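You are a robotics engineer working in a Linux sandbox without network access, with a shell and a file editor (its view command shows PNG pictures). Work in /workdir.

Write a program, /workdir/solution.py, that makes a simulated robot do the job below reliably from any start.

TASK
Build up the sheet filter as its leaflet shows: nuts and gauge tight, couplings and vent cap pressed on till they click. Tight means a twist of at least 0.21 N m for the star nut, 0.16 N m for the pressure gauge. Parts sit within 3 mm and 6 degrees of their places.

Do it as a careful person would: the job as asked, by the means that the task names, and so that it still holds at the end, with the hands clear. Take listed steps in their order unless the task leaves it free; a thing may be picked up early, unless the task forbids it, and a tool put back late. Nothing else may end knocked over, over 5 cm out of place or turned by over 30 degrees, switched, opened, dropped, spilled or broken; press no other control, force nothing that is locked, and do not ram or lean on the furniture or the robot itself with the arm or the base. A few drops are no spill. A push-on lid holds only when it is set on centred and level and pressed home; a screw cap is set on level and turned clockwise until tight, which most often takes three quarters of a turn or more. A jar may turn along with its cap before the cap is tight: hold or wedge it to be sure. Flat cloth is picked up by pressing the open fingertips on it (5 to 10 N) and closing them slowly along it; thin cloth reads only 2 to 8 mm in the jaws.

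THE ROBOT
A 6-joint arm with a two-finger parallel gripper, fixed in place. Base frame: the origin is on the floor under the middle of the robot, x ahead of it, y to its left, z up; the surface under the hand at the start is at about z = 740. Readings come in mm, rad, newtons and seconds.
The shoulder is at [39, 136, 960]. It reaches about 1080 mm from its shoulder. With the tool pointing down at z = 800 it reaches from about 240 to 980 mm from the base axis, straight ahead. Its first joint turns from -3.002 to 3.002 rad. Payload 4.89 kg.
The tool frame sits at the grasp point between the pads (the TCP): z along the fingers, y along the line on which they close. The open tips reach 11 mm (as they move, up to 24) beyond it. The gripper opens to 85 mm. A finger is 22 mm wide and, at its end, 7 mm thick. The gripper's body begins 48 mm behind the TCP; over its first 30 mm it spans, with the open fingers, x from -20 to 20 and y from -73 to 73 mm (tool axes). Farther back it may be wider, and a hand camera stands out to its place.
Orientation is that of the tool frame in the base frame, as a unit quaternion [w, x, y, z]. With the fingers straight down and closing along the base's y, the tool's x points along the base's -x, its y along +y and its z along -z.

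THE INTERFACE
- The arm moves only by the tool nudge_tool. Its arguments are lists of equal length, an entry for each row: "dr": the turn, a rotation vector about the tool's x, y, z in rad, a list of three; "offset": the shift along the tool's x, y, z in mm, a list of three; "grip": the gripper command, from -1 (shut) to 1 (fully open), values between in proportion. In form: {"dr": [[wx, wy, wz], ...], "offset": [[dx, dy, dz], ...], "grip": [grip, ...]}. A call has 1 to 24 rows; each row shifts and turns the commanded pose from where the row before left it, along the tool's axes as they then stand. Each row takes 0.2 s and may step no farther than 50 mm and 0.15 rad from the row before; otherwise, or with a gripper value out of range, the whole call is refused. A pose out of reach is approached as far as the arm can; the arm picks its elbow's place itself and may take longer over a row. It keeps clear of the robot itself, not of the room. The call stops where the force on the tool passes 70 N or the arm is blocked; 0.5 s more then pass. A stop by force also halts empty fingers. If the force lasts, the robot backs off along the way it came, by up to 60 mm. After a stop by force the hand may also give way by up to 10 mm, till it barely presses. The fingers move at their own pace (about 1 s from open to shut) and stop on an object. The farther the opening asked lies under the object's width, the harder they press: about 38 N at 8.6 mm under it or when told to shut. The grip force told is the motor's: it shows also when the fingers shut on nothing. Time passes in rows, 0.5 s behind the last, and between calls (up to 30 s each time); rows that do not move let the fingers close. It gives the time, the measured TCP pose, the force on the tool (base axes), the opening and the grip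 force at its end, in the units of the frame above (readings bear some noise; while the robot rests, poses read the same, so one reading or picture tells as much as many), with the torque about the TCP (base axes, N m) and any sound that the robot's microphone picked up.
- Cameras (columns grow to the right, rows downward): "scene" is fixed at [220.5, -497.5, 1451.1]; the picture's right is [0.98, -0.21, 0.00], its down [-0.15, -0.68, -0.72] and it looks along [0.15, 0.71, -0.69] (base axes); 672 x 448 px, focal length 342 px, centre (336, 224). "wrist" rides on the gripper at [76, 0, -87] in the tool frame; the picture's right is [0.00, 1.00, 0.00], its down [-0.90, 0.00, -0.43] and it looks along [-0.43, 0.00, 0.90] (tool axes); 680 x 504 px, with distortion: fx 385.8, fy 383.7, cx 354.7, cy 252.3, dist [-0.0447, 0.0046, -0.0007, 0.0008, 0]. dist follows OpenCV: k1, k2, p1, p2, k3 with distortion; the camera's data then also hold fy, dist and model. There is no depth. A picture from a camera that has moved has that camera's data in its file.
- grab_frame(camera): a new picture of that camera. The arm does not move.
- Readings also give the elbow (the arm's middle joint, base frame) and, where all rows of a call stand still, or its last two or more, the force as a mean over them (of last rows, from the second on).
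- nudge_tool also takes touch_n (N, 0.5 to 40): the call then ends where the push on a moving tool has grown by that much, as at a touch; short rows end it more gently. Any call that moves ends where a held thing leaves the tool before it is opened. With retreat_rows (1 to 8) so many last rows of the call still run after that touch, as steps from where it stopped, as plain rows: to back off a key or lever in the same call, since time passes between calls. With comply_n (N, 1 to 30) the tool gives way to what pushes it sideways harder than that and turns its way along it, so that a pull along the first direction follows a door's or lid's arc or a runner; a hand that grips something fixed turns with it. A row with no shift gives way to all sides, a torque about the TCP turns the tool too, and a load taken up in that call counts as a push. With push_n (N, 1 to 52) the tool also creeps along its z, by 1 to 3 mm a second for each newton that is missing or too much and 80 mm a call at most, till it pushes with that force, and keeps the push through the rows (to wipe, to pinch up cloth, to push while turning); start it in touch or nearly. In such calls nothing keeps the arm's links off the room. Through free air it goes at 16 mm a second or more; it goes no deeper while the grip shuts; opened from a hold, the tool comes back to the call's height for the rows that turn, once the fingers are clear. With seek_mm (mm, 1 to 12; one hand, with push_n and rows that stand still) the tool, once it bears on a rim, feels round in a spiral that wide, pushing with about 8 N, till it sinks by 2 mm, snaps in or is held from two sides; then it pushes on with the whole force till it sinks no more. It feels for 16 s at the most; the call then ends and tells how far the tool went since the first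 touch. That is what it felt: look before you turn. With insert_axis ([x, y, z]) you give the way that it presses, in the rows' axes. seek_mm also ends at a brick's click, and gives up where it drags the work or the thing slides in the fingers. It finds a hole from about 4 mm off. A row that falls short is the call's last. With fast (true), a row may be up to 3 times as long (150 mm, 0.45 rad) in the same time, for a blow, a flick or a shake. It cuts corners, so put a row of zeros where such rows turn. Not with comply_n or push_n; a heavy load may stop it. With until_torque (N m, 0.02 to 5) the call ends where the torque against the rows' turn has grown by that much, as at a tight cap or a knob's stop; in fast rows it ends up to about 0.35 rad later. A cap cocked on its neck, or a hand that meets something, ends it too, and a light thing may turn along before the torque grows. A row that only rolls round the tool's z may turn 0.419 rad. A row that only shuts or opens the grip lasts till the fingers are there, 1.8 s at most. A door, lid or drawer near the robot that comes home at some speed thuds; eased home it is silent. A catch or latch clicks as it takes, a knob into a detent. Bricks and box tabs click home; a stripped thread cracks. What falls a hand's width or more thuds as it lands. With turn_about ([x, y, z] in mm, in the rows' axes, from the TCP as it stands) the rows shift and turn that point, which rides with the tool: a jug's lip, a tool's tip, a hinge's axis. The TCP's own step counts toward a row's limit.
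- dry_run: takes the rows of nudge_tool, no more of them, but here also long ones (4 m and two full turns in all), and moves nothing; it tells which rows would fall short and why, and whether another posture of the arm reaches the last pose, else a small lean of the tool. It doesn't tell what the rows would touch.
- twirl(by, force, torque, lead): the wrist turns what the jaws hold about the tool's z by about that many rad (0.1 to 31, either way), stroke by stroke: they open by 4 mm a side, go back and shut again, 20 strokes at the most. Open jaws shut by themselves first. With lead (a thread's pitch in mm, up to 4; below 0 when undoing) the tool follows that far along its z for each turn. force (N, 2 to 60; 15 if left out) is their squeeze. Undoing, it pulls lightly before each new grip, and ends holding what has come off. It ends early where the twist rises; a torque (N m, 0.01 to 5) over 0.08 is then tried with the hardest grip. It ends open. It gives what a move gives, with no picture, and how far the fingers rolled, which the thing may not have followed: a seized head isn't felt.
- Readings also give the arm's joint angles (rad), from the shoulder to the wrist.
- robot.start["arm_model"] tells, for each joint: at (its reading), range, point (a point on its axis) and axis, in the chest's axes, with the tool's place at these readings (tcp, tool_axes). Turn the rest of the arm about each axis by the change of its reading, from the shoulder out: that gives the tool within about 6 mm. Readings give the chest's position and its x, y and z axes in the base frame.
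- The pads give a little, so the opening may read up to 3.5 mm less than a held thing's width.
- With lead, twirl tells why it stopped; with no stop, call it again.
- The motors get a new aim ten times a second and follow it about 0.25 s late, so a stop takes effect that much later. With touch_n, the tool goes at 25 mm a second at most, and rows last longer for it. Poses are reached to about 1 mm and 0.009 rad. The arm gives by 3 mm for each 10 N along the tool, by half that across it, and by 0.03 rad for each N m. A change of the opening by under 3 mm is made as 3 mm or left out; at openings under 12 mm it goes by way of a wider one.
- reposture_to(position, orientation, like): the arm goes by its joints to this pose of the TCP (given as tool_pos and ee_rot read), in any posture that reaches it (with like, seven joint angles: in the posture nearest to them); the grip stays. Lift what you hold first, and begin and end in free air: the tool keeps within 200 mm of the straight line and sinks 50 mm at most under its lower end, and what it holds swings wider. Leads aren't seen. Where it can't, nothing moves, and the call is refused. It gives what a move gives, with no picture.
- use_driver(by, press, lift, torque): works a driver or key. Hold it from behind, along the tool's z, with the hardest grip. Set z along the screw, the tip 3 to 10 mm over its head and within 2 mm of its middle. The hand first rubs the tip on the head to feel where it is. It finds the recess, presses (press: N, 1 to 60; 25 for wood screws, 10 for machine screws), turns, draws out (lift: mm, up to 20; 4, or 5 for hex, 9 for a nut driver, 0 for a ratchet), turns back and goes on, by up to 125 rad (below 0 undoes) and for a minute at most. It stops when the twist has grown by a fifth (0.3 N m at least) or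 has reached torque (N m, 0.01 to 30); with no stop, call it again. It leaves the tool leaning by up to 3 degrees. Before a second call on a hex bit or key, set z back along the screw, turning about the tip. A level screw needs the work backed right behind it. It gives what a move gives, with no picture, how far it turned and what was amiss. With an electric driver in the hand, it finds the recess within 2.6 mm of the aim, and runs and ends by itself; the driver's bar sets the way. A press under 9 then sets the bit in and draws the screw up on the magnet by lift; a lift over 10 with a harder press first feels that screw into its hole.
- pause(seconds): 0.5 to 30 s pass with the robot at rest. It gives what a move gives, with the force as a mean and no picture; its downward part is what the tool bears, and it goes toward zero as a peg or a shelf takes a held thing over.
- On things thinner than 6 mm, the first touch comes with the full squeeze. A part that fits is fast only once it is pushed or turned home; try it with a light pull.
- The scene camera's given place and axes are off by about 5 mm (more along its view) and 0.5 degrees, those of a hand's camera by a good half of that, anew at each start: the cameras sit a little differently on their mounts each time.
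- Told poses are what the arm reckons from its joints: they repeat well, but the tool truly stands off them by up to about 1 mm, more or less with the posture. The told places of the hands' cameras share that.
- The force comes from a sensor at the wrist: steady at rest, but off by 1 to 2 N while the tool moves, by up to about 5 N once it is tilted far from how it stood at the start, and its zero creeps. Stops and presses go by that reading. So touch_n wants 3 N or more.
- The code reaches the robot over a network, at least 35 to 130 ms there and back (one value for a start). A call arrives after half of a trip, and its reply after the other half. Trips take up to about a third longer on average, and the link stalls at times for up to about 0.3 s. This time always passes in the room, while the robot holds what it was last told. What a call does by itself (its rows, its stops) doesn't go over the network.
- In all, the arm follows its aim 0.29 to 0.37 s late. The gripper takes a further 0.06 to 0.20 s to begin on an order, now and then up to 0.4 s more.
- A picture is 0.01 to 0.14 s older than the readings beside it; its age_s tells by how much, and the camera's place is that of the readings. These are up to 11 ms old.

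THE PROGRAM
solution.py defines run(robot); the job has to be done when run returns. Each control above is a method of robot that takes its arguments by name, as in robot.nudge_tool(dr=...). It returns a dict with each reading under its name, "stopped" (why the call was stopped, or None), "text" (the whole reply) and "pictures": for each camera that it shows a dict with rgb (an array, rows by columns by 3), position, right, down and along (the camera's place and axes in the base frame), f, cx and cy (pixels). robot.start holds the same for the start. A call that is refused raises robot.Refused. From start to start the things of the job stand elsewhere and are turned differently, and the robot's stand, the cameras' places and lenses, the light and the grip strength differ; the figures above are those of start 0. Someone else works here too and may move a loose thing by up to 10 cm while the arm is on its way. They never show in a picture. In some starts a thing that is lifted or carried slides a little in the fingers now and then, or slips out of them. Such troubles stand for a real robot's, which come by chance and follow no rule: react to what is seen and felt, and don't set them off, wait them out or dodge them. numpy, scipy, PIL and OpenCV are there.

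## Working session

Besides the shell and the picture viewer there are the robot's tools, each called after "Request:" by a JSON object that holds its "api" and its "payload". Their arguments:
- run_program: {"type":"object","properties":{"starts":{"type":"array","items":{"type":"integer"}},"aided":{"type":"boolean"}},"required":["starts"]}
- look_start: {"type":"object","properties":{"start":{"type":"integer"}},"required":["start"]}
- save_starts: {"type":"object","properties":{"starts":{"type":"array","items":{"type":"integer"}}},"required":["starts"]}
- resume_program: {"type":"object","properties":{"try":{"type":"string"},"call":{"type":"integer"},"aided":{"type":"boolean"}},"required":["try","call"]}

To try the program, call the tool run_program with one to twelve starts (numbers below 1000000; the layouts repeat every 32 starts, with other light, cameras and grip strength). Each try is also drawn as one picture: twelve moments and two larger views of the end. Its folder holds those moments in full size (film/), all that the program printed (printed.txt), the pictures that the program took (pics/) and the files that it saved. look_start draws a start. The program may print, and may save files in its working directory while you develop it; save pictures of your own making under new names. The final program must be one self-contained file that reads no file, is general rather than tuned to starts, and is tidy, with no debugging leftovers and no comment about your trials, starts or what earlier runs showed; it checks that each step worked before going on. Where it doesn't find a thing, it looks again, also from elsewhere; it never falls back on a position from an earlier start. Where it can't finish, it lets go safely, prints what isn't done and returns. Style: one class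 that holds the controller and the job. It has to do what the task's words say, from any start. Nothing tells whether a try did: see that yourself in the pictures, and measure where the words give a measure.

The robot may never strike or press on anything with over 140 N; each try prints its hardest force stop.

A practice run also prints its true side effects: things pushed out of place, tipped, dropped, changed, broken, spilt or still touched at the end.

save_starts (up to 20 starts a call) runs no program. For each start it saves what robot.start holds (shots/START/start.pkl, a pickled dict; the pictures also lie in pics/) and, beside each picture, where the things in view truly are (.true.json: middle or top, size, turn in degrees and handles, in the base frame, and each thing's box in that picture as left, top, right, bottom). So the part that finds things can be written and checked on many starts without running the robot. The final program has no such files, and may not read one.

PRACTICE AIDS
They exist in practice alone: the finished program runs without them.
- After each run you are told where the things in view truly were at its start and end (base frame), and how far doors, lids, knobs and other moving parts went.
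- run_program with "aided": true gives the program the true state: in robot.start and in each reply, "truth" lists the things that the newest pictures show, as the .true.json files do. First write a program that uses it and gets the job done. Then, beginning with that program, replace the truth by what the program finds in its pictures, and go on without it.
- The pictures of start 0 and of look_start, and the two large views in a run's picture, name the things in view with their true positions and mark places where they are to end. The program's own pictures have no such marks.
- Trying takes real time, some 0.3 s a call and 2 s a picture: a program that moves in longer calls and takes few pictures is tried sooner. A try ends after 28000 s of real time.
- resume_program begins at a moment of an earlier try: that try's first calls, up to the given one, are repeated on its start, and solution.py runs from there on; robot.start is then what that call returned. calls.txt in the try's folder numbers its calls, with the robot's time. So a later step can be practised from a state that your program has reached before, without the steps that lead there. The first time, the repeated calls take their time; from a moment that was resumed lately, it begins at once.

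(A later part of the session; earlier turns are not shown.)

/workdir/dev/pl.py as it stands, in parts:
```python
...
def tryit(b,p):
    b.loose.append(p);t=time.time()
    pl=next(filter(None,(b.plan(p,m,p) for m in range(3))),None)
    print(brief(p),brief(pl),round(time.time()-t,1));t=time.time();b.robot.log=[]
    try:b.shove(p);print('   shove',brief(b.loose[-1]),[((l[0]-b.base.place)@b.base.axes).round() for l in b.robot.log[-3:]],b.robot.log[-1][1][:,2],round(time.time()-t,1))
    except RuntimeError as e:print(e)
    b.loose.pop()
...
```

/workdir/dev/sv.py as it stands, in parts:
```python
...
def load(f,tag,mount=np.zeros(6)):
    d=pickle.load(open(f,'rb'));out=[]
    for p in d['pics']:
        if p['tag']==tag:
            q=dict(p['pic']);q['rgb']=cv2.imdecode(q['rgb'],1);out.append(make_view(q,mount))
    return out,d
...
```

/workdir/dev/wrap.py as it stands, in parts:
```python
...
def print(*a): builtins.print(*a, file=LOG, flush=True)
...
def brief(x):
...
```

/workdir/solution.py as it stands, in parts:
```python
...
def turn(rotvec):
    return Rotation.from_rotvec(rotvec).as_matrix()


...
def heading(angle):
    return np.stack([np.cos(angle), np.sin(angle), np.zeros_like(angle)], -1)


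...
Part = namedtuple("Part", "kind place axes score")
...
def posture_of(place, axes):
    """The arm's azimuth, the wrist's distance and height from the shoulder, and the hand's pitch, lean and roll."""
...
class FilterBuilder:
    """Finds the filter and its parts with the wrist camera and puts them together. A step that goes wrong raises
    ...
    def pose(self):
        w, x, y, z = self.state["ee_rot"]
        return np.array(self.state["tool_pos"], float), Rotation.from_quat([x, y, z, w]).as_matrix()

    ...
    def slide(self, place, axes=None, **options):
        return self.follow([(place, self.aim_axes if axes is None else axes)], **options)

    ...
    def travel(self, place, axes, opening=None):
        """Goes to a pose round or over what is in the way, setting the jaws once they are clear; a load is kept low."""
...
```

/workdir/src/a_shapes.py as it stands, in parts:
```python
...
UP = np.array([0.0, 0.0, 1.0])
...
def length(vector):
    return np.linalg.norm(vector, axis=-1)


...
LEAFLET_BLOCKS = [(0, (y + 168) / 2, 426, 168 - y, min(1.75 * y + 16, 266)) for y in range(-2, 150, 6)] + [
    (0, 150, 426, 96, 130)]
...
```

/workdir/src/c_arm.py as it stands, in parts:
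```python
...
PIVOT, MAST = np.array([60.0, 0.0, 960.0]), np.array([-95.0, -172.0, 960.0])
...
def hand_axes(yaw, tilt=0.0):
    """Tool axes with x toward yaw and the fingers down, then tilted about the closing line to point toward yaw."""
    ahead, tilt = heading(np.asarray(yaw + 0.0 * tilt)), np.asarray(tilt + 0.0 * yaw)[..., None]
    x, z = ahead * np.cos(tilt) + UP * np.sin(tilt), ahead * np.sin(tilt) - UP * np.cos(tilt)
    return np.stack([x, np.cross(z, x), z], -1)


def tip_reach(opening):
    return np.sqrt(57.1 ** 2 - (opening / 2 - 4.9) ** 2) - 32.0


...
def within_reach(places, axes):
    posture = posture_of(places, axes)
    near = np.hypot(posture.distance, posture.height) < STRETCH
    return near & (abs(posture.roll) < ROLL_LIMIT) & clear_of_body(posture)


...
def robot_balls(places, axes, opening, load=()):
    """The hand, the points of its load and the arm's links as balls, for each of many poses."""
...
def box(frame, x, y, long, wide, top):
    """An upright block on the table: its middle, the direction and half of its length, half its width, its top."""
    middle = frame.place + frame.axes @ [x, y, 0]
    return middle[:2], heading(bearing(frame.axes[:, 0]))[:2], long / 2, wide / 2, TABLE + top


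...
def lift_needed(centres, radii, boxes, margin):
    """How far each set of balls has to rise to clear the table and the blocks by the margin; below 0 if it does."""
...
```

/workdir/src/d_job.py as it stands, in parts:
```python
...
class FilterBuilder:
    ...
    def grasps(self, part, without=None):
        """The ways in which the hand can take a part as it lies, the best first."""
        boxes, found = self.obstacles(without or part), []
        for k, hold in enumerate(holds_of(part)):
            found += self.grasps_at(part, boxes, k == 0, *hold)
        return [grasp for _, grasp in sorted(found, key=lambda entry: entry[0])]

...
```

Request:
{"api": "run_program", "payload": {"starts": [64,66,69,70,86,90,75,72,71]}}

```text
start 64: the program ran to its end; ended at 1369 s after 526 calls; force stops 0; side effects: none; picture: runs/034_start64/film.png
truly, at the start (base frame, mm): filter sheet middle [357.0, 477.0, 754.0], turned -56.0 degrees; filter plate middle [562.0, 96.0, 746.0], turned 84.0 degrees; filter sheet middle [425.0, 523.0, 754.0], turned -56.0 degrees; filter plate middle [472.0, 257.0, 746.0], turned -50.0 degrees; filter sheet middle [493.0, 570.0, 754.0], turned -56.0 degrees; filter plate middle [785.0, 223.0, 746.0], turned -13.0 degrees; filter sheet middle [560.0, 616.0, 754.0], turned -56.0 degrees; pressure cover middle [789.0, 383.0, 752.0], turned 136.0 degrees; thrust collar middle [677.0, 37.0, 744.0], turned 88.0 degrees; star nut middle [752.0, 79.0, 750.0], turned 137.0 degrees; star nut middle [972.0, 220.0, 750.0], turned -116.0 degrees; pressure gauge middle [158.0, 402.0, 755.0], turned -73.0 degrees; hose coupling middle [371.0, 353.0, 750.0], turned -63.0 degrees; hose coupling middle [293.0, 389.0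, 750.0], turned -71.0 degrees; vent cap middle [725.0, 480.0, 749.0], turned -147.0 degrees
truly, at the end (base frame, mm): filter sheet middle [598.0, 386.0, 796.0], turned 135.0 degrees; filter plate middle [597.0, 386.0, 788.0], turned -45.0 degrees; filter sheet middle [597.0, 385.0, 828.0], turned 135.0 degrees; filter plate middle [598.0, 386.0, 804.0], turned -45.0 degrees; filter sheet middle [598.0, 385.0, 780.0], turned 135.0 degrees; filter plate middle [598.0, 385.0, 820.0], turned -45.0 degrees; filter sheet middle [597.0, 386.0, 812.0], turned 135.0 degrees; pressure cover middle [597.0, 385.0, 842.0], turned 135.0 degrees; thrust collar middle [560.0, 422.0, 848.0], turned -159.0 degrees; thrust collar middle [634.0, 348.0, 848.0], turned 56.0 degrees; star nut middle [561.0, 422.0, 863.0], turned 90.0 degrees; star nut middle [634.0, 349.0, 863.0], turned -136.0 degrees; pressure gauge middle [545.0, 333.0, 785.0], turned -110.0 degrees; hose coupling middle [503.0, 376.0, 792.0], turned 179.0 degrees; hose coupling middle [588.0, 291.0, 792.0], turned 170.0 degrees; vent cap middle [597.0, 385.0, 853.0], turned 138.0 degrees
The filter is built up.

start 66: the program ran to its end; ended at 1762 s after 710 calls; force stops 0; side effects: none; picture: runs/034_start66/film.png
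truly, at the start (base frame, mm): filter sheet middle [373.0, 451.0, 754.0], turned -29.0 degrees; filter plate middle [686.0, 109.0, 746.0], turned 163.0 degrees; filter sheet middle [412.0, 523.0, 754.0], turned -29.0 degrees; filter plate middle [770.0, 213.0, 746.0], turned -53.0 degrees; filter sheet middle [451.0, 595.0, 754.0], turned -29.0 degrees; filter plate middle [803.0, 306.0, 746.0], turned -41.0 degrees; filter sheet middle [490.0, 667.0, 754.0], turned -29.0 degrees; pressure cover middle [784.0, 449.0, 752.0], turned -50.0 degrees; thrust collar middle [595.0, 256.0, 744.0], turned -22.0 degrees; thrust collar middle [643.0, 1.0, 744.0], turned -152.0 degrees; star nut middle [821.0, 91.0, 750.0], turned -111.0 degrees; star nut middle [983.0, 279.0, 750.0], turned 79.0 degrees; pressure gauge middle [350.0, 679.0, 755.0], turned 51.0 degrees; hose coupling middle [611.0, 563.0, 750.0], turned -79.0 degrees; hose coupling middle [198.0, 503.0, 750.0], turned -162.0 degrees; vent cap middle [690.0, 564.0, 749.0], turned -66.0 degrees
truly, at the end (base frame, mm): filter sheet middle [633.0, 421.0, 780.0], turned -45.0 degrees; filter plate middle [633.0, 421.0, 820.0], turned 135.0 degrees; filter sheet middle [633.0, 421.0, 812.0], turned -45.0 degrees; filter plate middle [633.0, 421.0, 804.0], turned -45.0 degrees; filter sheet middle [633.0, 421.0, 828.0], turned -45.0 degrees; filter plate middle [633.0, 422.0, 788.0], turned -45.0 degrees; filter sheet middle [633.0, 421.0, 796.0], turned -45.0 degrees; pressure cover middle [633.0, 421.0, 842.0], turned -45.0 degrees; thrust collar middle [670.0, 384.0, 848.0], turned -68.0 degrees; thrust collar middle [596.0, 458.0, 848.0], turned 172.0 degrees; star nut middle [596.0, 457.0, 863.0], turned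 -67.0 degrees; star nut middle [670.0, 384.0, 863.0], turned 52.0 degrees; pressure gauge middle [581.0, 368.0, 785.0], turned 88.0 degrees; hose coupling middle [538.0, 411.0, 792.0], turned 128.0 degrees; hose coupling middle [623.0, 326.0, 792.0], turned -47.0 degrees; vent cap middle [633.0, 421.0, 853.0], turned -143.0 degrees
red plate: the fingers met something on their way to the red plate
blue plate: the blue plate slipped out of the fingers
gauge: the gauge does not sit square in the fingers
red coupling: the red coupling could not be stood up within reach
The filter is built up.

start 69: the program ran to its end; ended at 1487 s after 548 calls; force stops 0; side effects: none; picture: runs/034_start69/film.png
truly, at the start (base frame, mm): filter sheet middle [372.0, 452.0, 754.0], turned -48.0 degrees; filter plate middle [467.0, 274.0, 746.0], turned -43.0 degrees; filter sheet middle [433.0, 508.0, 754.0], turned -48.0 degrees; filter plate middle [944.0, 214.0, 746.0], turned -124.0 degrees; filter sheet middle [494.0, 563.0, 754.0], turned -48.0 degrees; filter plate middle [680.0, 199.0, 746.0], turned -27.0 degrees; filter sheet middle [554.0, 618.0, 754.0], turned -48.0 degrees; pressure cover middle [816.0, 328.0, 752.0], turned -44.0 degrees; thrust collar middle [748.0, 101.0, 744.0], turned 146.0 degrees; thrust collar middle [474.0, 150.0, 744.0], turned -37.0 degrees; star nut middle [688.0, 471.0, 750.0], turned -129.0 degrees; star nut middle [693.0, -3.0, 750.0], turned 82.0 degrees; pressure gauge middle [349.0, 578.0, 755.0], turned -96.0 degrees; hose coupling middle [467.0, 718.0, 750.0], turned 109.0 degrees; hose coupling middle [325.0, 730.0, 750.0], turned 165.0 degrees; vent cap middle [615.0, 504.0, 749.0], turned -47.0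 degrees
truly, at the end (base frame, mm): filter sheet middle [598.0, 386.0, 796.0], turned -45.0 degrees; filter plate middle [597.0, 386.0, 788.0], turned -45.0 degrees; filter sheet middle [598.0, 385.0, 828.0], turned -45.0 degrees; filter plate middle [598.0, 385.0, 804.0], turned 135.0 degrees; filter sheet middle [598.0, 385.0, 780.0], turned -45.0 degrees; filter plate middle [598.0, 386.0, 820.0], turned -45.0 degrees; filter sheet middle [598.0, 386.0, 812.0], turned -45.0 degrees; pressure cover middle [597.0, 385.0, 842.0], turned -45.0 degrees; thrust collar middle [634.0, 349.0, 848.0], turned 111.0 degrees; thrust collar middle [561.0, 423.0, 848.0], turned -79.0 degrees; star nut middle [634.0, 349.0, 863.0], turned 166.0 degrees; star nut middle [561.0, 422.0, 863.0], turned 88.0 degrees; pressure gauge middle [545.0, 333.0, 785.0], turned -93.0 degrees; hose coupling middle [503.0, 376.0, 792.0], turned -102.0 degrees; hose coupling middle [588.0, 291.0, 792.0], turned -74.0 degrees; vent cap middle [597.0, 385.0, 853.0], turned -112.0 degrees
The filter is built up.

start 70: the program ran to its end; ended at 1314 s after 499 calls; force stops 0; side effects: none; picture: runs/034_start70/film.png
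truly, at the start (base frame, mm): filter sheet middle [350.0, 380.0, 754.0], turned -48.0 degrees; filter plate middle [653.0, -75.0, 746.0], turned 11.0 degrees; filter sheet middle [411.0, 435.0, 754.0], turned -48.0 degrees; filter plate middle [431.0, 232.0, 746.0], turned -127.0 degrees; filter sheet middle [472.0, 489.0, 754.0], turned -48.0 degrees; filter plate middle [772.0, 279.0, 746.0], turned 94.0 degrees; filter sheet middle [533.0, 544.0, 754.0], turned -48.0 degrees; pressure cover middle [506.0, 110.0, 752.0], turned 61.0 degrees; thrust collar middle [693.0, 24.0, 744.0], turned 12.0 degrees; star nut middle [960.0, 198.0, 750.0], turned -136.0 degrees; star nut middle [714.0, 173.0, 750.0], turned -5.0 degrees; pressure gauge middle [376.0, 630.0, 755.0], turned 108.0 degrees; hose coupling middle [485.0, 664.0, 750.0], turned 43.0 degrees; hose coupling middle [250.0, 301.0, 750.0], turned 7.0 degrees; vent cap middle [628.0, 446.0, 749.0], turned 17.0 degrees; sheet rest middle [442.0, 462.0, 746.0], turned -48.0 degrees
truly, at the end (base frame, mm): filter sheet middle [597.0, 315.0, 780.0], turned -45.0 degrees; filter plate middle [598.0, 315.0, 820.0], turned -45.0 degrees; filter sheet middle [597.0, 315.0, 828.0], turned -45.0 degrees; filter plate middle [598.0, 315.0, 804.0], turned 135.0 degrees; filter sheet middle [598.0, 315.0, 796.0], turned -45.0 degrees; filter plate middle [597.0, 315.0, 788.0], turned -45.0 degrees; filter sheet middle [597.0, 314.0, 812.0], turned -45.0 degrees; pressure cover middle [597.0, 315.0, 842.0], turned -45.0 degrees; thrust collar middle [560.0, 351.0, 848.0], turned 156.0 degrees; thrust collar middle [634.0, 278.0, 848.0], turned -23.0 degrees; star nut middle [561.0, 351.0, 863.0], turned -128.0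 degrees; star nut middle [634.0, 278.0, 863.0], turned -6.0 degrees; pressure gauge middle [545.0, 262.0, 785.0], turned 69.0 degrees; hose coupling middle [503.0, 305.0, 792.0], turned -114.0 degrees; hose coupling middle [588.0, 220.0, 792.0], turned -161.0 degrees; vent cap middle [597.0, 315.0, 853.0], turned -62.0 degrees
The filter is built up.

start 86: the program ran to its end; ended at 1520 s after 595 calls; force stops 0; side effects: none; picture: runs/034_start86/film.png
truly, at the start (base frame, mm): filter sheet middle [413.0, 442.0, 754.0], turned -30.0 degrees; filter plate middle [613.0, 143.0, 746.0], turned 80.0 degrees; filter sheet middle [453.0, 514.0, 754.0], turned -30.0 degrees; filter plate middle [746.0, 279.0, 746.0], turned -53.0 degrees; filter sheet middle [494.0, 585.0, 754.0], turned -30.0 degrees; filter plate middle [854.0, 344.0, 746.0], turned 106.0 degrees; filter sheet middle [534.0, 656.0, 754.0], turned -30.0 degrees; pressure cover middle [1035.0, 371.0, 752.0], turned -25.0 degrees; star nut middle [720.0, 200.0, 750.0], turned 96.0 degrees; star nut middle [988.0, 307.0, 750.0], turned -138.0 degrees; pressure gauge middle [765.0, 531.0, 755.0], turned 45.0 degrees; hose coupling middle [531.0, 332.0, 750.0], turned 155.0 degrees; hose coupling middle [254.0, 611.0, 750.0], turned -12.0 degrees; vent cap middle [356.0, 644.0, 749.0], turned 106.0 degrees; sheet rest middle [473.0, 549.0, 746.0], turned -30.0 degrees
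truly, at the end (base frame, mm): filter sheet middle [667.0, 456.0, 828.0], turned -45.0 degrees; filter plate middle [668.0, 456.0, 820.0], turned -45.0 degrees; filter sheet middle [668.0, 456.0, 796.0], turned -45.0 degrees; filter plate middle [668.0, 457.0, 804.0], turned -45.0 degrees; filter sheet middle [668.0, 456.0, 812.0], turned -45.0 degrees; filter plate middle [668.0, 457.0, 788.0], turned 135.0 degrees; filter sheet middle [668.0, 457.0, 780.0], turned -45.0 degrees; pressure cover middle [669.0, 457.0, 842.0], turned -45.0 degrees; thrust collar middle [705.0, 420.0, 848.0], turned -4.0 degrees; thrust collar middle [631.0, 492.0, 848.0], turned -104.0 degrees; star nut middle [631.0, 493.0, 863.0], turned 113.0 degrees; star nut middle [705.0, 419.0, 863.0], turned -125.0 degrees; pressure gauge middle [616.0, 404.0, 785.0], turned 71.0 degrees; hose coupling middle [574.0, 447.0, 792.0], turned -35.0 degrees; hose coupling middle [659.0, 361.0, 792.0], turned 178.0 degrees; vent cap middle [669.0, 457.0, 853.0], turned 17.0 degrees
blue plate: the fingers met something on their way to the blue plate
sheet: the sheet slipped out of the fingers
cover: the cover slipped out of the fingers
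cover: the cover slipped out of the fingers
cover: the cover slipped out of the fingers
The filter is built up.

start 90: the program ran to its end; ended at 1404 s after 523 calls; force stops 0; side effects: none; picture: runs/034_start90/film.png
truly, at the start (base frame, mm): filter sheet middle [481.0, 401.0, 754.0], turned -44.0 degrees; filter plate middle [549.0, 196.0, 746.0], turned 128.0 degrees; filter sheet middle [538.0, 460.0, 754.0], turned -44.0 degrees; filter plate middle [801.0, 423.0, 746.0], turned 138.0 degrees; filter sheet middle [595.0, 519.0, 754.0], turned -44.0 degrees; filter plate middle [890.0, 226.0, 746.0], turned -47.0 degrees; filter sheet middle [652.0, 578.0, 754.0], turned -44.0 degrees; pressure cover middle [1052.0, 301.0, 752.0], turned 139.0 degrees; thrust collar middle [685.0, 170.0, 744.0], turned -22.0 degrees; thrust collar middle [870.0, 139.0, 744.0], turned 118.0 degrees; star nut middle [713.0, 68.0, 750.0], turned -157.0 degrees; star nut middle [988.0, 178.0, 750.0], turned 157.0 degrees; pressure gauge middle [569.0, 706.0, 755.0], turned 34.0 degrees; hose coupling middle [388.0, 398.0, 750.0], turned -7.0 degrees; hose coupling middle [340.0, 483.0, 750.0], turned -5.0 degrees; vent cap middle [443.0, 574.0, 749.0], turned -113.0 degrees
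truly, at the end (base frame, mm): filter sheet middle [703.0, 351.0, 780.0], turned -45.0 degrees; filter plate middle [704.0, 350.0, 788.0], turned 135.0 degrees; filter sheet middle [705.0, 350.0, 812.0], turned -45.0 degrees; filter plate middle [704.0, 351.0, 804.0], turned 135.0 degrees; filter sheet middle [704.0, 350.0, 828.0], turned -45.0 degrees; filter plate middle [704.0, 350.0, 820.0], turned -45.0 degrees; filter sheet middle [704.0, 350.0, 796.0], turned -45.0 degrees; pressure cover middle [704.0, 350.0, 842.0], turned 135.0 degrees; thrust collar middle [741.0, 313.0, 848.0], turned -68.0 degrees; thrust collar middle [667.0, 386.0, 848.0], turned 67.0 degrees; star nut middle [667.0, 387.0, 863.0], turned 130.0 degrees; star nut middle [740.0, 313.0, 863.0], turned 153.0 degrees; pressure gauge middle [651.0, 298.0, 785.0], turned 70.0 degrees; hose coupling middle [609.0, 340.0, 792.0], turned -157.0 degrees; hose coupling middle [694.0, 255.0, 792.0], turned -162.0 degrees; vent cap middle [704.0, 350.0, 853.0], turned 153.0 degrees
gauge: the gauge slipped out of the fingers
The filter is built up.

start 75: the program ran to its end; ended at 1400 s after 538 calls; force stops 0; side effects: none; picture: runs/034_start75/film.png
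truly, at the start (base frame, mm): filter sheet middle [430.0, 403.0, 754.0], turned -41.0 degrees; filter plate middle [486.0, 193.0, 746.0], turned -41.0 degrees; filter sheet middle [483.0, 465.0, 754.0], turned -41.0 degrees; filter plate middle [826.0, 130.0, 746.0], turned 33.0 degrees; filter sheet middle [537.0, 527.0, 754.0], turned -41.0 degrees; filter plate middle [892.0, 296.0, 746.0], turned -18.0 degrees; filter sheet middle [590.0, 589.0, 754.0], turned -41.0 degrees; pressure cover middle [1080.0, 233.0, 752.0], turned -33.0 degrees; thrust collar middle [997.0, 150.0, 744.0], turned -136.0 degrees; thrust collar middle [833.0, 386.0, 744.0], turned -15.0 degrees; star nut middle [754.0, 194.0, 750.0], turned -123.0 degrees; star nut middle [738.0, -77.0, 750.0], turned 73.0 degrees; pressure gauge middle [532.0, 692.0, 755.0], turned 140.0 degrees; hose coupling middle [360.0, 382.0, 750.0], turned -39.0 degrees
truly, at the end (base frame, mm): filter sheet middle [703.0, 350.0, 780.0], turned -45.0 degrees; filter plate middle [705.0, 350.0, 788.0], turned -45.0 degrees; filter sheet middle [704.0, 350.0, 796.0], turned -45.0 degrees; filter plate middle [704.0, 350.0, 804.0], turned -45.0 degrees; filter sheet middle [704.0, 350.0, 812.0], turned -45.0 degrees; filter plate middle [704.0, 350.0, 820.0], turned -45.0 degrees; filter sheet middle [704.0, 350.0, 828.0], turned -45.0 degrees; pressure cover middle [704.0, 350.0, 842.0], turned -45.0 degrees; thrust collar middle [667.0, 387.0, 848.0], turned 180.0 degrees; thrust collar middle [741.0, 314.0, 848.0], turned -66.0 degrees; star nut middle [740.0, 313.0, 863.0], turned -165.0 degrees; star nut middle [667.0, 387.0, 862.0], turned -1.0 degrees; pressure gauge middle [651.0, 298.0, 785.0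], turned 145.0 degrees; hose coupling middle [609.0, 340.0, 792.0], turned -130.0 degrees; hose coupling middle [694.0, 255.0, 792.0], turned -164.0 degrees; vent cap middle [704.0, 350.0, 853.0], turned 83.0 degrees
The filter is built up.

start 72: the program ran to its end; ended at 1528 s after 579 calls; force stops 0; side effects: none; picture: runs/034_start72/film.png
truly, at the start (base frame, mm): filter sheet middle [401.0, 490.0, 754.0], turned -52.0 degrees; filter plate middle [787.0, 96.0, 746.0], turned 134.0 degrees; filter sheet middle [465.0, 540.0, 754.0], turned -52.0 degrees; filter plate middle [766.0, 399.0, 746.0], turned 138.0 degrees; filter sheet middle [529.0, 591.0, 754.0], turned -52.0 degrees; filter plate middle [599.0, 160.0, 746.0], turned -131.0 degrees; filter sheet middle [593.0, 642.0, 754.0], turned -52.0 degrees; pressure cover middle [939.0, 240.0, 752.0], turned 54.0 degrees; thrust collar middle [833.0, 423.0, 744.0], turned 25.0 degrees; star nut middle [760.0, 293.0, 750.0], turned -118.0 degrees; star nut middle [787.0, 213.0, 750.0], turned 58.0 degrees; pressure gauge middle [345.0, 434.0, 755.0], turned 83.0 degrees; hose coupling middle [464.0, 661.0, 750.0], turned 39.0 degrees; hose coupling middle [231.0, 666.0, 750.0], turned -133.0 degrees; vent cap middle [453.0, 735.0, 749.0], turned -166.0 degrees; sheet rest middle [497.0, 566.0, 746.0], turned -52.0 degrees
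truly, at the end (base frame, mm): filter sheet middle [633.0, 421.0, 796.0], turned 135.0 degrees; filter plate middle [634.0, 421.0, 820.0], turned 135.0 degrees; filter sheet middle [633.0, 421.0, 780.0], turned -45.0 degrees; filter plate middle [632.0, 421.0, 804.0], turned 135.0 degrees; filter sheet middle [634.0, 421.0, 812.0], turned 135.0 degrees; filter plate middle [633.0, 421.0, 788.0], turned 135.0 degrees; filter sheet middle [633.0, 422.0, 828.0], turned 135.0 degrees; pressure cover middle [633.0, 421.0, 842.0], turned -45.0 degrees; thrust collar middle [596.0, 457.0, 848.0], turned -112.0 degrees; thrust collar middle [670.0, 384.0, 848.0], turned -39.0 degrees; star nut middle [596.0, 457.0, 863.0], turned 147.0 degrees; star nut middle [670.0, 384.0, 863.0], turned 34.0 degrees; pressure gauge middle [581.0, 368.0, 785.0], turned 99.0 degrees; hose coupling middle [538.0, 411.0, 792.0], turned -113.0 degrees; hose coupling middle [623.0, 326.0, 792.0], turned -133.0 degrees; vent cap middle [633.0, 421.0, 853.0], turned 100.0 degrees
sheet: the sheet slipped out of the fingers
blue plate: the blue plate slipped out of the fingers
blue plate: the blue plate slipped out of the fingers
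nut: the nut slipped out of the fingers
blue coupling: the jaws did not close on the blue coupling
The filter is built up.

start 71: the program ran to its end; ended at 1487 s after 532 calls; force stops 0; side effects: none; picture: runs/034_start71/film.png
truly, at the start (base frame, mm): filter sheet middle [861.0, -308.0, 754.0], turned 73.0 degrees; filter plate middle [907.0, -72.0, 746.0], turned 175.0 degrees; filter sheet middle [783.0, -284.0, 754.0], turned 73.0 degrees; filter plate middle [824.0, 140.0, 746.0], turned -106.0 degrees; filter sheet middle [704.0, -260.0, 754.0], turned 73.0 degrees; filter plate middle [582.0, 154.0, 746.0], turned 85.0 degrees; filter sheet middle [626.0, -235.0, 754.0], turned 73.0 degrees; pressure cover middle [591.0, -74.0, 752.0], turned 78.0 degrees; thrust collar middle [904.0, 37.0, 744.0], turned -150.0 degrees; thrust collar middle [570.0, 255.0, 744.0], turned -27.0 degrees; star nut middle [426.0, 268.0, 750.0], turned -88.0 degrees; hose coupling middle [707.0, -416.0, 750.0], turned 155.0 degrees; hose coupling middle [545.0, -328.0, 750.0], turned 120.0 degrees; filter leaflet middle [423.0, -46.0, 873.0], turned 90.0 degrees
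truly, at the end (base frame, mm): filter plate middle [705.0, -50.0, 788.0], turned 90.0 degrees; filter plate middle [705.0, -50.0, 804.0], turned 90.0 degrees; filter plate middle [705.0, -50.0, 820.0], turned -90.0 degrees; filter sheet middle [705.0, -51.0, 828.0], turned 90.0 degrees; pressure cover middle [706.0, -49.0, 842.0], turned 90.0 degrees; thrust collar middle [705.0, 2.0, 848.0], turned -112.0 degrees; star nut middle [705.0, 2.0, 863.0], turned 115.0 degrees; star nut middle [705.0, -102.0, 863.0], turned -88.0 degrees; pressure gauge middle [779.0, -50.0, 785.0], turned -82.0 degrees; hose coupling middle [779.0, -110.0, 792.0], turned -69.0 degrees; hose coupling middle [779.0, 10.0, 792.0], turned 68.0 degrees; vent cap middle [706.0, -49.0, 853.0], turned 131.0 degrees; sheet rest middle [743.0, -272.0, 746.0], turned 73.0 degrees; filter leaflet middle [423.0, -46.0, 873.0], turned 90.0 degrees
The filter is built up.
```

```bash
cd /workdir && cmp solution.py runs/034_start64/solution.py && echo same-as-tested && cp -r src src_bak_034 && cp solution.py old/solution_034.py; ls runs/034_start66; wc -l runs/034_start66/calls.txt; ls runs/034_start66/pics | tail -3; for s in 64 66 69 70 86 90 75 72 71; do echo -n "$s: "; grep -c -i thud runs/034_start$s/calls.txt; done; tail -5 runs/034_start66/calls.txt | cut -c1-300
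```

```text
same-as-tested
calls.txt
film
film.png
pics
printed.txt
solution.py
710 runs/034_start66/calls.txt
749_wrist.png
756_wrist.json
756_wrist.png
64: 0
66: 0
69: 0
70: 0
86: 0
90: 0
75: 0
72: 0
71: 0
706 1755.7 s nudge_tool
707 1757.7 s nudge_tool
708 1758.8 s nudge_tool
709 1760.4 s nudge_tool
710 1762.4 s nudge_tool
```

View /workdir/runs/034_start66/film.png

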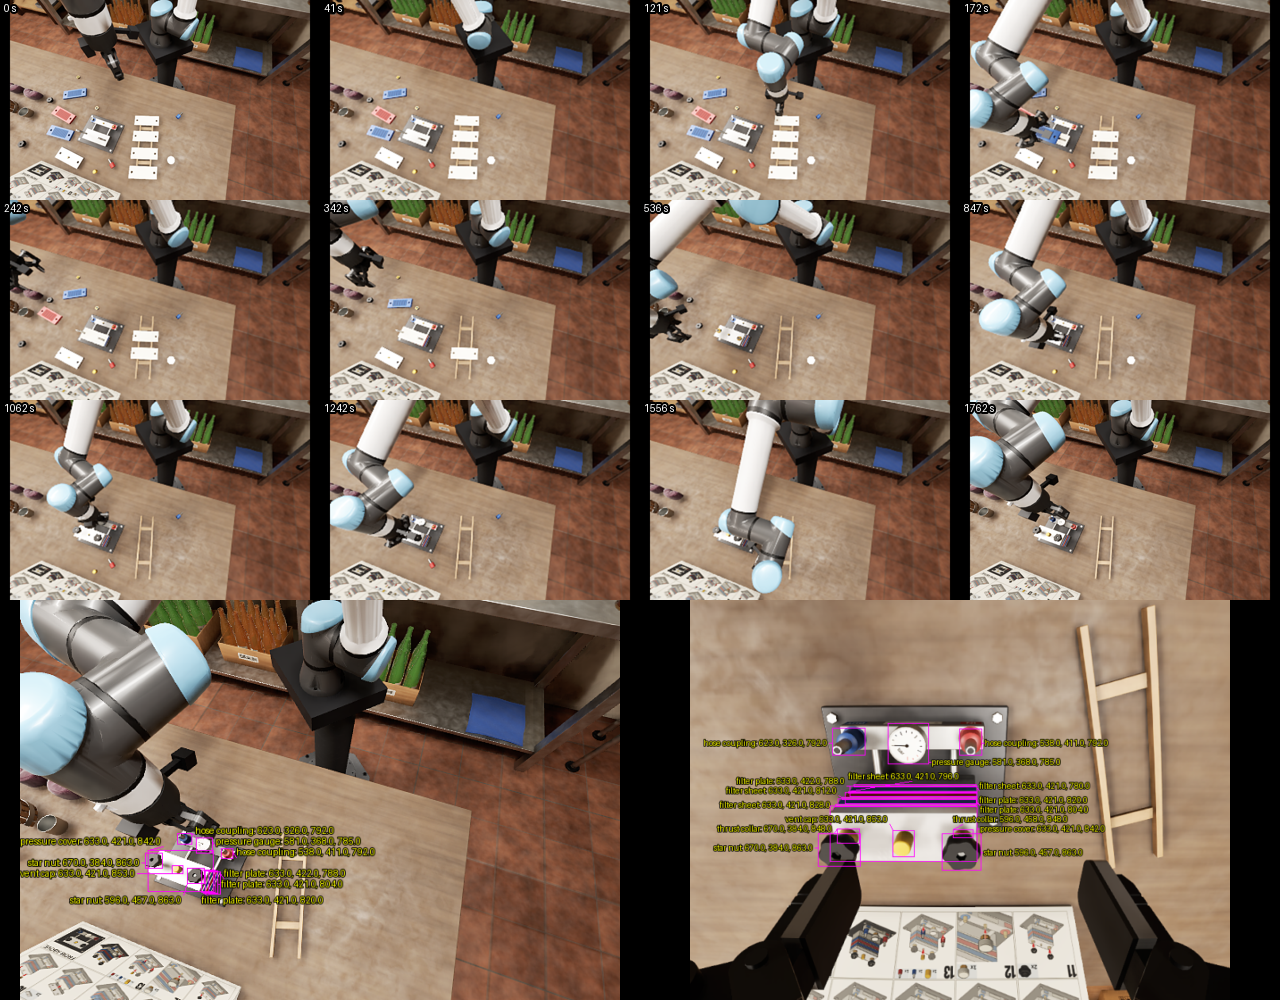

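```bash
cd /workdir && for r in runs/02[0-9]_start29 runs/025_start7 runs/027_start7; do echo == $r; grep -h -E "TRAVEL|blocked|force on the tool|force stop" $r/log.txt 2>/dev/null | cut -c1-420 | head -4; done; python - <<'EOF'
import json
for s in (29,7):
    for t in json.load(open(f'shots/{s}/pics/000_scene.true.json')) if True else []:
        if isinstance(t,dict) and ('leaflet' in str(t.get('name','')) or 'coupling' in str(t.get('name',''))): print(s,t)
        elif not isinstance(t,dict): print(t); break
EOF
```

```text
== runs/020_start29
== runs/025_start29
== runs/026_start29
   TRAVEL from [ 227.2 -653.8 1075.1] to [ -92.5 -657.5 1075. ] [-199.9  561.6  357.     0.     0.   -20. ] now [-190.2  546.8  356.6   -0.1    0.7  -20.7] clock: 26.9 | tool_pos: [-22.0, -655.7, 1074.6] | ee_rot: [0.003, 0.75, 0.662, 0.002] | contact_force: [0.5, 0.2, 0.1] | wrist_torque: [-0.03, 0.07, 0.0] | gripper_width: 85.1 | gripper_force: 0.0 | joint angles: [-1.902, 0.379, 0.0, 1.29, 1.665, 1.564, -0.208] | 
== runs/028_start29
      #52 nudge_tool {'touch_n': 3.5} p=[ 802.  -294.8  763.1] F=[-0.7  0.6  0.1] w=51.9 gf=14.8 stopped in row 6: the force on the tool changed by as much as was aske 
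      #87 nudge_tool {'touch_n': 6} p=[ 534.6 -533.3  805.8] F=[-0.2 -0.1  0.6] w=51.9 gf=70.8 stopped in row 20: the force on the tool changed by as much as was ask 
      #102 nudge_tool {'touch_n': 6} p=[ 532.7 -535.4  813.7] F=[0.1 0.  1.3] w=51.9 gf=14.7 stopped in row 17: the force on the tool changed by as much as was ask 
      #117 nudge_tool {'touch_n': 6} p=[ 533.7 -533.5  822.4] F=[ 0.1 -0.1 -0.3] w=51.9 gf=55.6 stopped in row 17: the force on the tool changed by as much as was ask 
== runs/025_start7
      #65 nudge_tool {'touch_n': 6} p=[705.5 -48.7 797.2] F=[-0.5  0.   0.6] w=52.1 gf=15.3 stopped in row 21: the force on the tool changed by as much as was ask 
      #80 nudge_tool {'touch_n': 6} p=[706.3 -49.8 870.9] F=[-0.1 -0.8  1.1] w=52.1 gf=69.1 stopped in row 9: the force on the tool changed by as much as was aske 
      #82 nudge_tool {'touch_n': 6} p=[705.8 -49.  872. ] F=[-0.1 -0.6  1.4] w=52.1 gf=69.4 stopped in row 3: the force on the tool changed by as much as was aske 
      #84 nudge_tool {'touch_n': 6} p=[706.  -50.3 805.8] F=[ 0.1 -0.3  0.6] w=52.1 gf=68.8 stopped in row 15: the force on the tool changed by as much as was ask 
== runs/027_start7
      #5 nudge_tool {} p=[448.9 283.7 821.7] F=[ 0.1 -0.3  0.1] w=30.4 gf=0.0 stopped in row 17: the arm was blocked (forearm on something outside); 
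      #10 nudge_tool {} p=[376.6 285.9 822.3] F=[ 0.1 -0.2  0. ] w=30.4 gf=0.0 stopped in row 16: the arm was blocked (forearm on something outside); 
time_s
time_s
```

View /workdir/runs/028_start29/film.png

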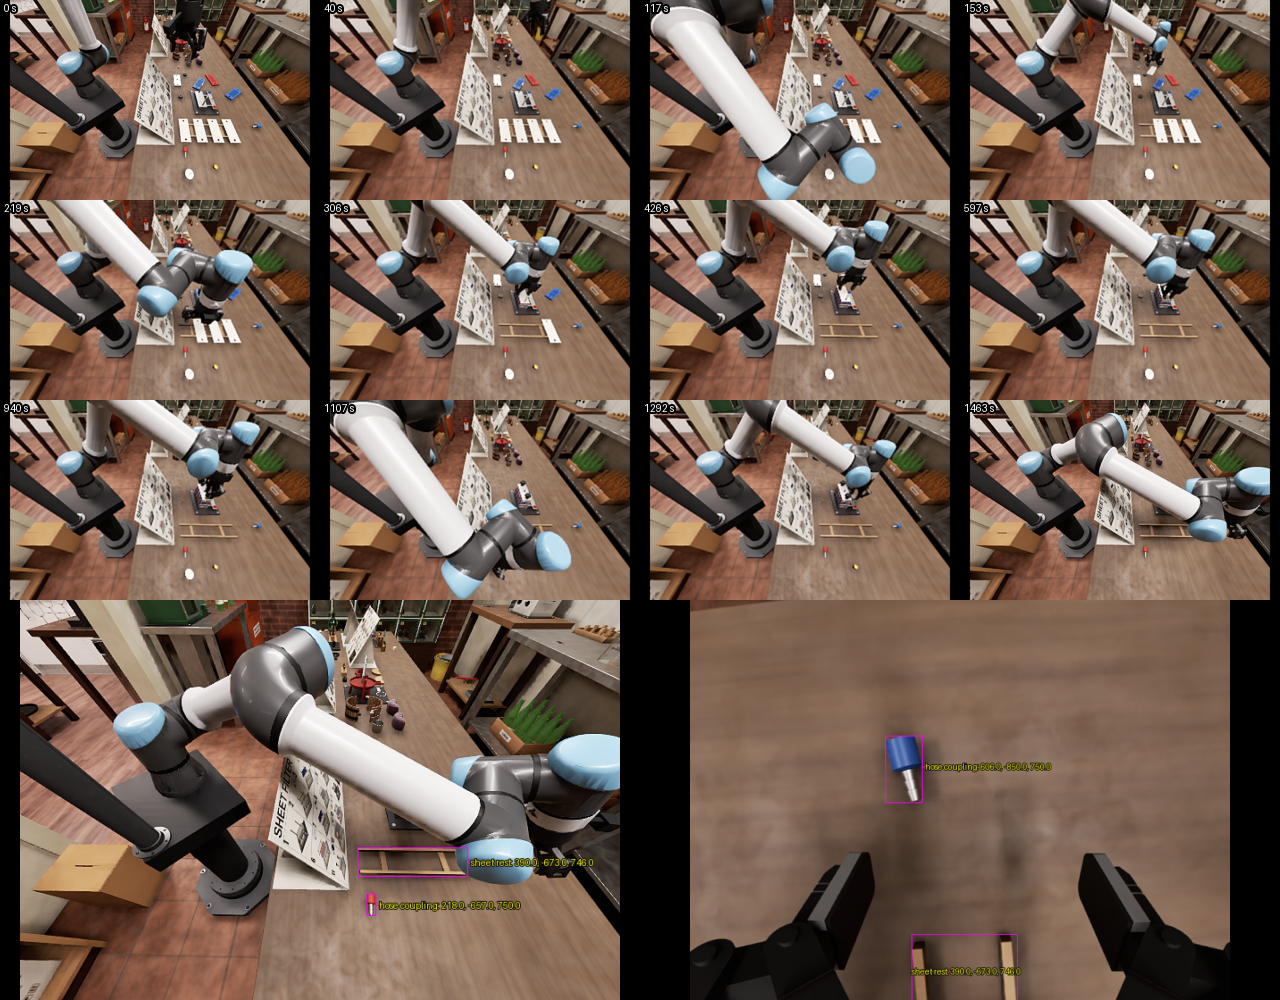

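```bash
cd /workdir && export OMP_NUM_THREADS=1 OPENBLAS_NUM_THREADS=1 && cat dev/lay.py | head -40; cat runs/027_start7/log.txt | cut -c1-260 | head -30; tail -25 runs/027_start7/solution.py
```

```text
from dev.sv import *
KIND={v:k for k,v in NAME.items()}
class Fake:
    Refused=KeyError
    def __init__(s,start):s.start=start;s.p=np.array(start['tool_pos'],float);w,x,y,z=start['ee_rot'];s.R=Rotation.from_quat([x,y,z,w]).as_matrix();s.t=0;s.log=[]
    def nudge_tool(s,dr,offset,grip,**k):
        for r,o in zip(dr,offset):
            assert length(np.array(o))<=50 and length(np.array(r))<=.15,(o,r)
            s.p=s.p+s.R@o;s.R=s.R@turn(r);s.t+=.2;s.log.append((s.p,s.R))
        s.t+=.7;q=Rotation.from_matrix(s.R).as_quat()
        return dict(tool_pos=s.p,ee_rot=[q[3],*q[:3]],stopped=None,contact_force=np.zeros(3),gripper_force=30,gripper_width=0,text='',clock=s.t)
    def grab_frame(s,camera):
        q=dict(s.start['pictures']['wrist']);w,x,y,z=s.start['ee_rot'];R0=Rotation.from_quat([x,y,z,w]).as_matrix();D=s.R@R0.T
        q['position']=s.p+D@(np.array(q['position'])-s.start['tool_pos'])
        for k in('right','down','along'):q[k]=D@np.array(q[k])
        return dict(pictures=dict(wrist=q))
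def layout(s):
    st=pickle.load(open(f'shots/{s}/start.pkl','rb'));f=find_base(make_view(st['pictures']['wrist'],np.zeros(6)))
    if f is None:return None
    b=FilterBuilder(Fake(st));b.base=Part('base',np.array([*f.place[:2],TABLE]),f.axes,1)
    parts=[]
    for t in truth_of(s):
        if t['name'] in KIND:
            k=KIND[t['name']];A=turn(UP*np.radians(t['yaw']))@turn([0,np.radians(t['tilt']),0]);h=SHAPES[k].height+11*(k=='cover')
            parts.append(settled(Part(k,np.array(t['centre'])-A[:,2]*h/2,A,1)))
    return b,parts
def stock(b,parts):
    b.leaflet=Part('leaflet',b.base.place+b.base.axes@[0,185,0],b.base.axes,1)
    b.detect=lambda v,kind,bx,top:[p for p in parts if p.kind==kind]
    globals()['find_leaflet']=lambda *a:b.leaflet
    b.loose=list(parts);points=np.vstack([part.place+hull(SHAPES[part.kind])@part.axes.T for part in b.loose]+[b.base.place])
    local=(points-b.base.place)@b.base.axes;b.zone=np.array([local.min(0),local.max(0)])
    b.rails=[box(part,x,0,9,84,12) for part in b.loose for x in(-30,30) if part.kind=='sheet' and part.place[2]>TABLE+6]
def layout(s):
    st=pickle.load(open(f'shots/{s}/start.pkl','rb'));f=find_base(make_view(st['pictures']['wrist'],np.zeros(6)))
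    for g in glob.glob(f'runs/*_start{s}/cal.pkl'):
        c=pickle.load(open(g,'rb'))
        if c.get('base'):f=Part(*c['base'])
    if f is None:
        p=st['pictures']['scene'];v=make_view(p,np.zeros(6));v=v._replace(weight=np.ones_like(v.weight));best=None
      #5 nudge_tool {} p=[448.9 283.7 821.7] F=[ 0.1 -0.3  0.1] w=30.4 gf=0.0 stopped in row 17: the arm was blocked (forearm on something outside); 
      #10 nudge_tool {} p=[376.6 285.9 822.3] F=[ 0.1 -0.2  0. ] w=30.4 gf=0.0 stopped in row 16: the arm was blocked (forearm on something outside); 
    except RuntimeError as e:
        if 'slipped' not in str(e):
            print('   TRAVEL from', p0, 'to', place, np.array(posture_of(place, axes)) * [100, 1, 1, 100, 100, 100], 'now', np.array(posture_of(*self.pose())) * [100, 1, 1, 100, 100, 100], self.state['text'].replace('\n', ' | ')[:700])
        raise
FilterBuilder.travel = travel
def run(robot):
    b = FilterBuilder(Spy(robot))
    try:
        b.build()
    except Exception as e:
        print(traceback.format_exc()); builtins.print('EXC', repr(e)[:100])
    builtins.print('fitted', len(b.fitted))
    pickle.dump(dict(base=tuple(b.base) if b.base else None, mount=b.mount, leaflet=tuple(b.leaflet) if b.leaflet else None), open('cal.pkl', 'wb'))
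    print('END clock', b.state['clock'], 'calls', b.robot.n, 'pics', b.robot.pics, 'cpu', round(time.process_time()))
def run(robot):
    b = FilterBuilder(Spy(robot))
    L = Part('l', np.array([523.77, -49.39, 740.]), turn(UP*np.pi/2), 1)
    for lx, ly in ((170, 135), (170, 185), (170, 95), (255, 135)):
        w = L.place + L.axes @ [lx, ly, 0]; az = bearing(w - PIVOT)
        p = w + 100*heading(az) + 134*heading(az + np.pi/2); ax = hand_axes(az + np.pi/2)
        b.slide(np.array([*b.aim[:2], max(b.aim[2], 1060.)])); b.travel(np.array([*p[:2], 1060.]), ax, 30)
        b.slide(np.array([*p[:2], 860.]))
        b.slide(np.array([*p[:2], 770.]), step=4)
        builtins.print(lx, ly, 'wrist above top', b.pose()[0][2] + 242 - 1005, (b.state['stopped'] or '')[:80])
        b.slide(b.aim + 100*UP)
```

```bash
cd /workdir && export OMP_NUM_THREADS=1 OPENBLAS_NUM_THREADS=1 && cat > dev/t.py <<'EOF'
from dev.pl import *
b=mk('028_start29',29,14);b.loose=[]
print(brief(b.leaflet))
p=P('blue coupling',[623.2,-864.5,750.3],[-77,64,0],0)
tryit(b,p)
b.loose=[p]
g=b.grasps(p);print(len(g),[brief(x) for x in g[:5]])
# clearance of the links over the leaflet for fingertips at a point
boxes=[box(b.leaflet,*s) for s in LEAFLET_BLOCKS]
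for along in (44,40,36,30,21,11):
    pt=p.place+along*p.axes[:,2]
    yaw,tilt=np.radians(list(product(range(0,360,5),range(-70,71,3)))).T
    axes=hand_axes(yaw,tilt)
    tips=11*np.sign(tilt)[:,None]*axes[...,0]-tip_reach(6)*axes[...,2]
    best=None
    for name,off in (('mid',-tip_reach(6)*axes[...,2]),('low corner',tips)):
        places=pt+off-2*UP
        ok=within_reach(places,axes)
        c,r=robot_balls(places[ok],axes[ok],6)
        n=19
        lift=lift_needed(c[:,-n:],r[-n:],boxes,0); low=lift_needed(c[:,:-n],r[:-n],[],0)
        k=np.argmin(lift+100*(low>0))
        print(along,name,'r',round(length((pt-PIVOT)[:2])),'link lift',round(lift[k],1),'hand',round(low[k],1),'yaw/tilt',np.degrees([yaw[ok][k],tilt[ok][k]]))
EOF
python -m dev.t
```

```text
<leaflet [ 351.4 -461.9  740. ] z[  0   0 100] yaw45 s0.66>
<blue coupling [ 623.2 -864.5  750.3] z[-77  64   0] yaw50 s1.00> None 1.4
the blue coupling is out of the hand's reach
0 []
44 mid r 990 link lift 2.4 hand -1.5 yaw/tilt [305.  38.]
44 low corner r 990 link lift 6.3 hand -8.3 yaw/tilt [125. -40.]
40 mid r 994 link lift 5.9 hand -1.5 yaw/tilt [305.  38.]
40 low corner r 994 link lift 9.7 hand -8.3 yaw/tilt [310.  41.]
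36 mid r 997 link lift 9.4 hand -1.2 yaw/tilt [125. -40.]
36 low corner r 997 link lift 13.3 hand -8.3 yaw/tilt [310.  41.]
30 mid r 1003 link lift 14.7 hand -1.2 yaw/tilt [125. -40.]
30 low corner r 1003 link lift 18.7 hand -8.3 yaw/tilt [125. -43.]
21 mid r 1012 link lift 23.1 hand -1.2 yaw/tilt [125. -40.]
21 low corner r 1012 link lift 27.2 hand -8.3 yaw/tilt [125. -43.]
11 mid r 1021 link lift 32.9 hand -0.8 yaw/tilt [125. -43.]
11 low corner r 1021 link lift 37.2 hand -8.3 yaw/tilt [310.  44.]
```

```bash
cd /workdir && python - <<'EOF'
import json
for f in ('000_scene','000_wrist'):
    d=json.load(open(f'shots/29/pics/{f}.true.json'))
    for k,v in d.items():
        if isinstance(v,list):
            for t in v:
                if 'leaflet' in str(t): print(t)
EOF
cat src/[a-z]_*.py > solution.py && cat >> solution.py <<'EOF'


def run(robot):
    b = FilterBuilder(robot)
    b.leaflet = Part('l', np.array([351.4, -461.9, 740.]), turn(UP*np.pi/4), 1)
    b.base = Part('base', np.array([533.7, -534.1, 740.]), turn(UP*np.pi/4), 1)
    b.slide(np.array([*b.aim[:2], max(b.aim[2], 1075.)]))
    for az, tilt in ((-57, 40), (-62, 40), (-69, 40), (-57, 25)):
        a = np.radians(az); ax = hand_axes(a, np.radians(tilt))
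        def at(r): return np.array([*(PIVOT + r*heading(a))[:2], 800.])
        b.travel(at(900), ax, 6)
        b.slide(at(960), step=8)
        for r in range(964, 1060, 4):
            if not b.slide(at(r), step=2): break
        P, A = b.pose(); q = posture_of(P, A)
        print(az, tilt, r, np.round(P, 1).tolist(), np.round(A, 4).tolist(), b.state['elbow'], (b.state['stopped'] or '')[:90], b.state['contact_force'])
        b.slide(at(900))
EOF
```

```text
{'name': 'filter leaflet', 'centre': [288.0, -383.0, 873.0], 'size': [420.0, 193.0, 265.0], 'yaw': 45.0, 'tilt': 0, 'foot_top_z': [740.0, 1005.0], 'box': [278, 117, 369, 325]}
{'name': 'filter leaflet', 'centre': [288.0, -383.0, 873.0], 'size': [420.0, 193.0, 265.0], 'yaw': 45.0, 'tilt': 0, 'foot_top_z': [740.0, 1005.0], 'box': [196, -21, 721, 267]}
```

Request:
{"api": "run_program", "payload": {"starts": [29]}}

```text
start 29: the program ran to its end; ended at 96 s after 65 calls; force stops 0; side effects: none; picture: runs/035_start29/film.png
truly, at the start (base frame, mm): filter sheet middle [477.0, -760.0, 754.0], turned 45.0 degrees; filter plate middle [768.0, -664.0, 746.0], turned 171.0 degrees; filter sheet middle [419.0, -702.0, 754.0], turned 45.0 degrees; filter plate middle [798.0, -480.0, 746.0], turned 55.0 degrees; filter sheet middle [361.0, -644.0, 754.0], turned 45.0 degrees; filter plate middle [684.0, -437.0, 746.0], turned 10.0 degrees; filter sheet middle [303.0, -586.0, 754.0], turned 45.0 degrees; pressure cover middle [590.0, -295.0, 752.0], turned 44.0 degrees; thrust collar middle [560.0, -136.0, 744.0], turned -124.0 degrees; star nut middle [475.0, -421.0, 750.0], turned -49.0 degrees; star nut middle [688.0, -297.0, 750.0], turned -121.0 degrees; pressure gauge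 middle [159.0, -718.0, 755.0], turned 92.0 degrees; hose coupling middle [218.0, -657.0, 750.0], turned -142.0 degrees; hose coupling middle [606.0, -850.0, 750.0], turned 145.0 degrees; vent cap middle [265.0, -785.0, 749.0], turned 171.0 degrees; filter leaflet middle [288.0, -383.0, 873.0], turned 45.0 degrees
truly, at the end (base frame, mm): filter sheet middle [477.0, -760.0, 754.0], turned 45.0 degrees; filter plate middle [768.0, -664.0, 746.0], turned 171.0 degrees; filter sheet middle [419.0, -702.0, 754.0], turned 45.0 degrees; filter plate middle [798.0, -480.0, 746.0], turned 55.0 degrees; filter sheet middle [361.0, -644.0, 754.0], turned 45.0 degrees; filter plate middle [684.0, -437.0, 746.0], turned 10.0 degrees; filter sheet middle [303.0, -586.0, 754.0], turned 45.0 degrees; star nut middle [475.0, -421.0, 750.0], turned -49.0 degrees; pressure gauge middle [159.0, -718.0, 755.0], turned 92.0 degrees; hose coupling middle [218.0, -657.0, 750.0], turned -142.0 degrees; hose coupling middle [606.0, -850.0, 750.0], turned 145.0 degrees; vent cap middle [265.0, -785.0, 749.0], turned 171.0 degrees; sheet rest middle [390.0, -673.0, 746.0], turned 45.0 degrees
-57 40 1016 [613.1, -852.2, 804.4] [[0.4139, -0.8398, 0.3513], [-0.6401, -0.5429, -0.5437], [0.6473, 0.0002, -0.7622]] [233.0, -371.1, 1073.1]  [-0.1, 0.2, -2.3]
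-62 40 1020 [539.1, -900.8, 807.2] [[0.3601, -0.882, 0.304], [-0.67, -0.4713, -0.5735], [0.6491, 0.0028, -0.7607]] [200.9, -386.0, 1068.1] stopped in row 3: the arm was blocked (upper arm on something outside); the commanded pose [-0.4, -0.1, -2.0]
-69 40 1012 [422.1, -945.4, 804.0] [[0.2764, -0.9328, 0.2314], [-0.7122, -0.3605, -0.6024], [0.6453, 0.0017, -0.7639]] [152.0, -397.9, 1077.0]  [0.4, 0.4, -2.3]
-57 25 996 [602.5, -836.0, 804.6] [[0.4905, -0.8415, 0.2266], [-0.7628, -0.5403, -0.3552], [0.4213, 0.0014, -0.9069]] [237.1, -371.8, 1066.9]  [-0.5, -0.1, -1.0]
```

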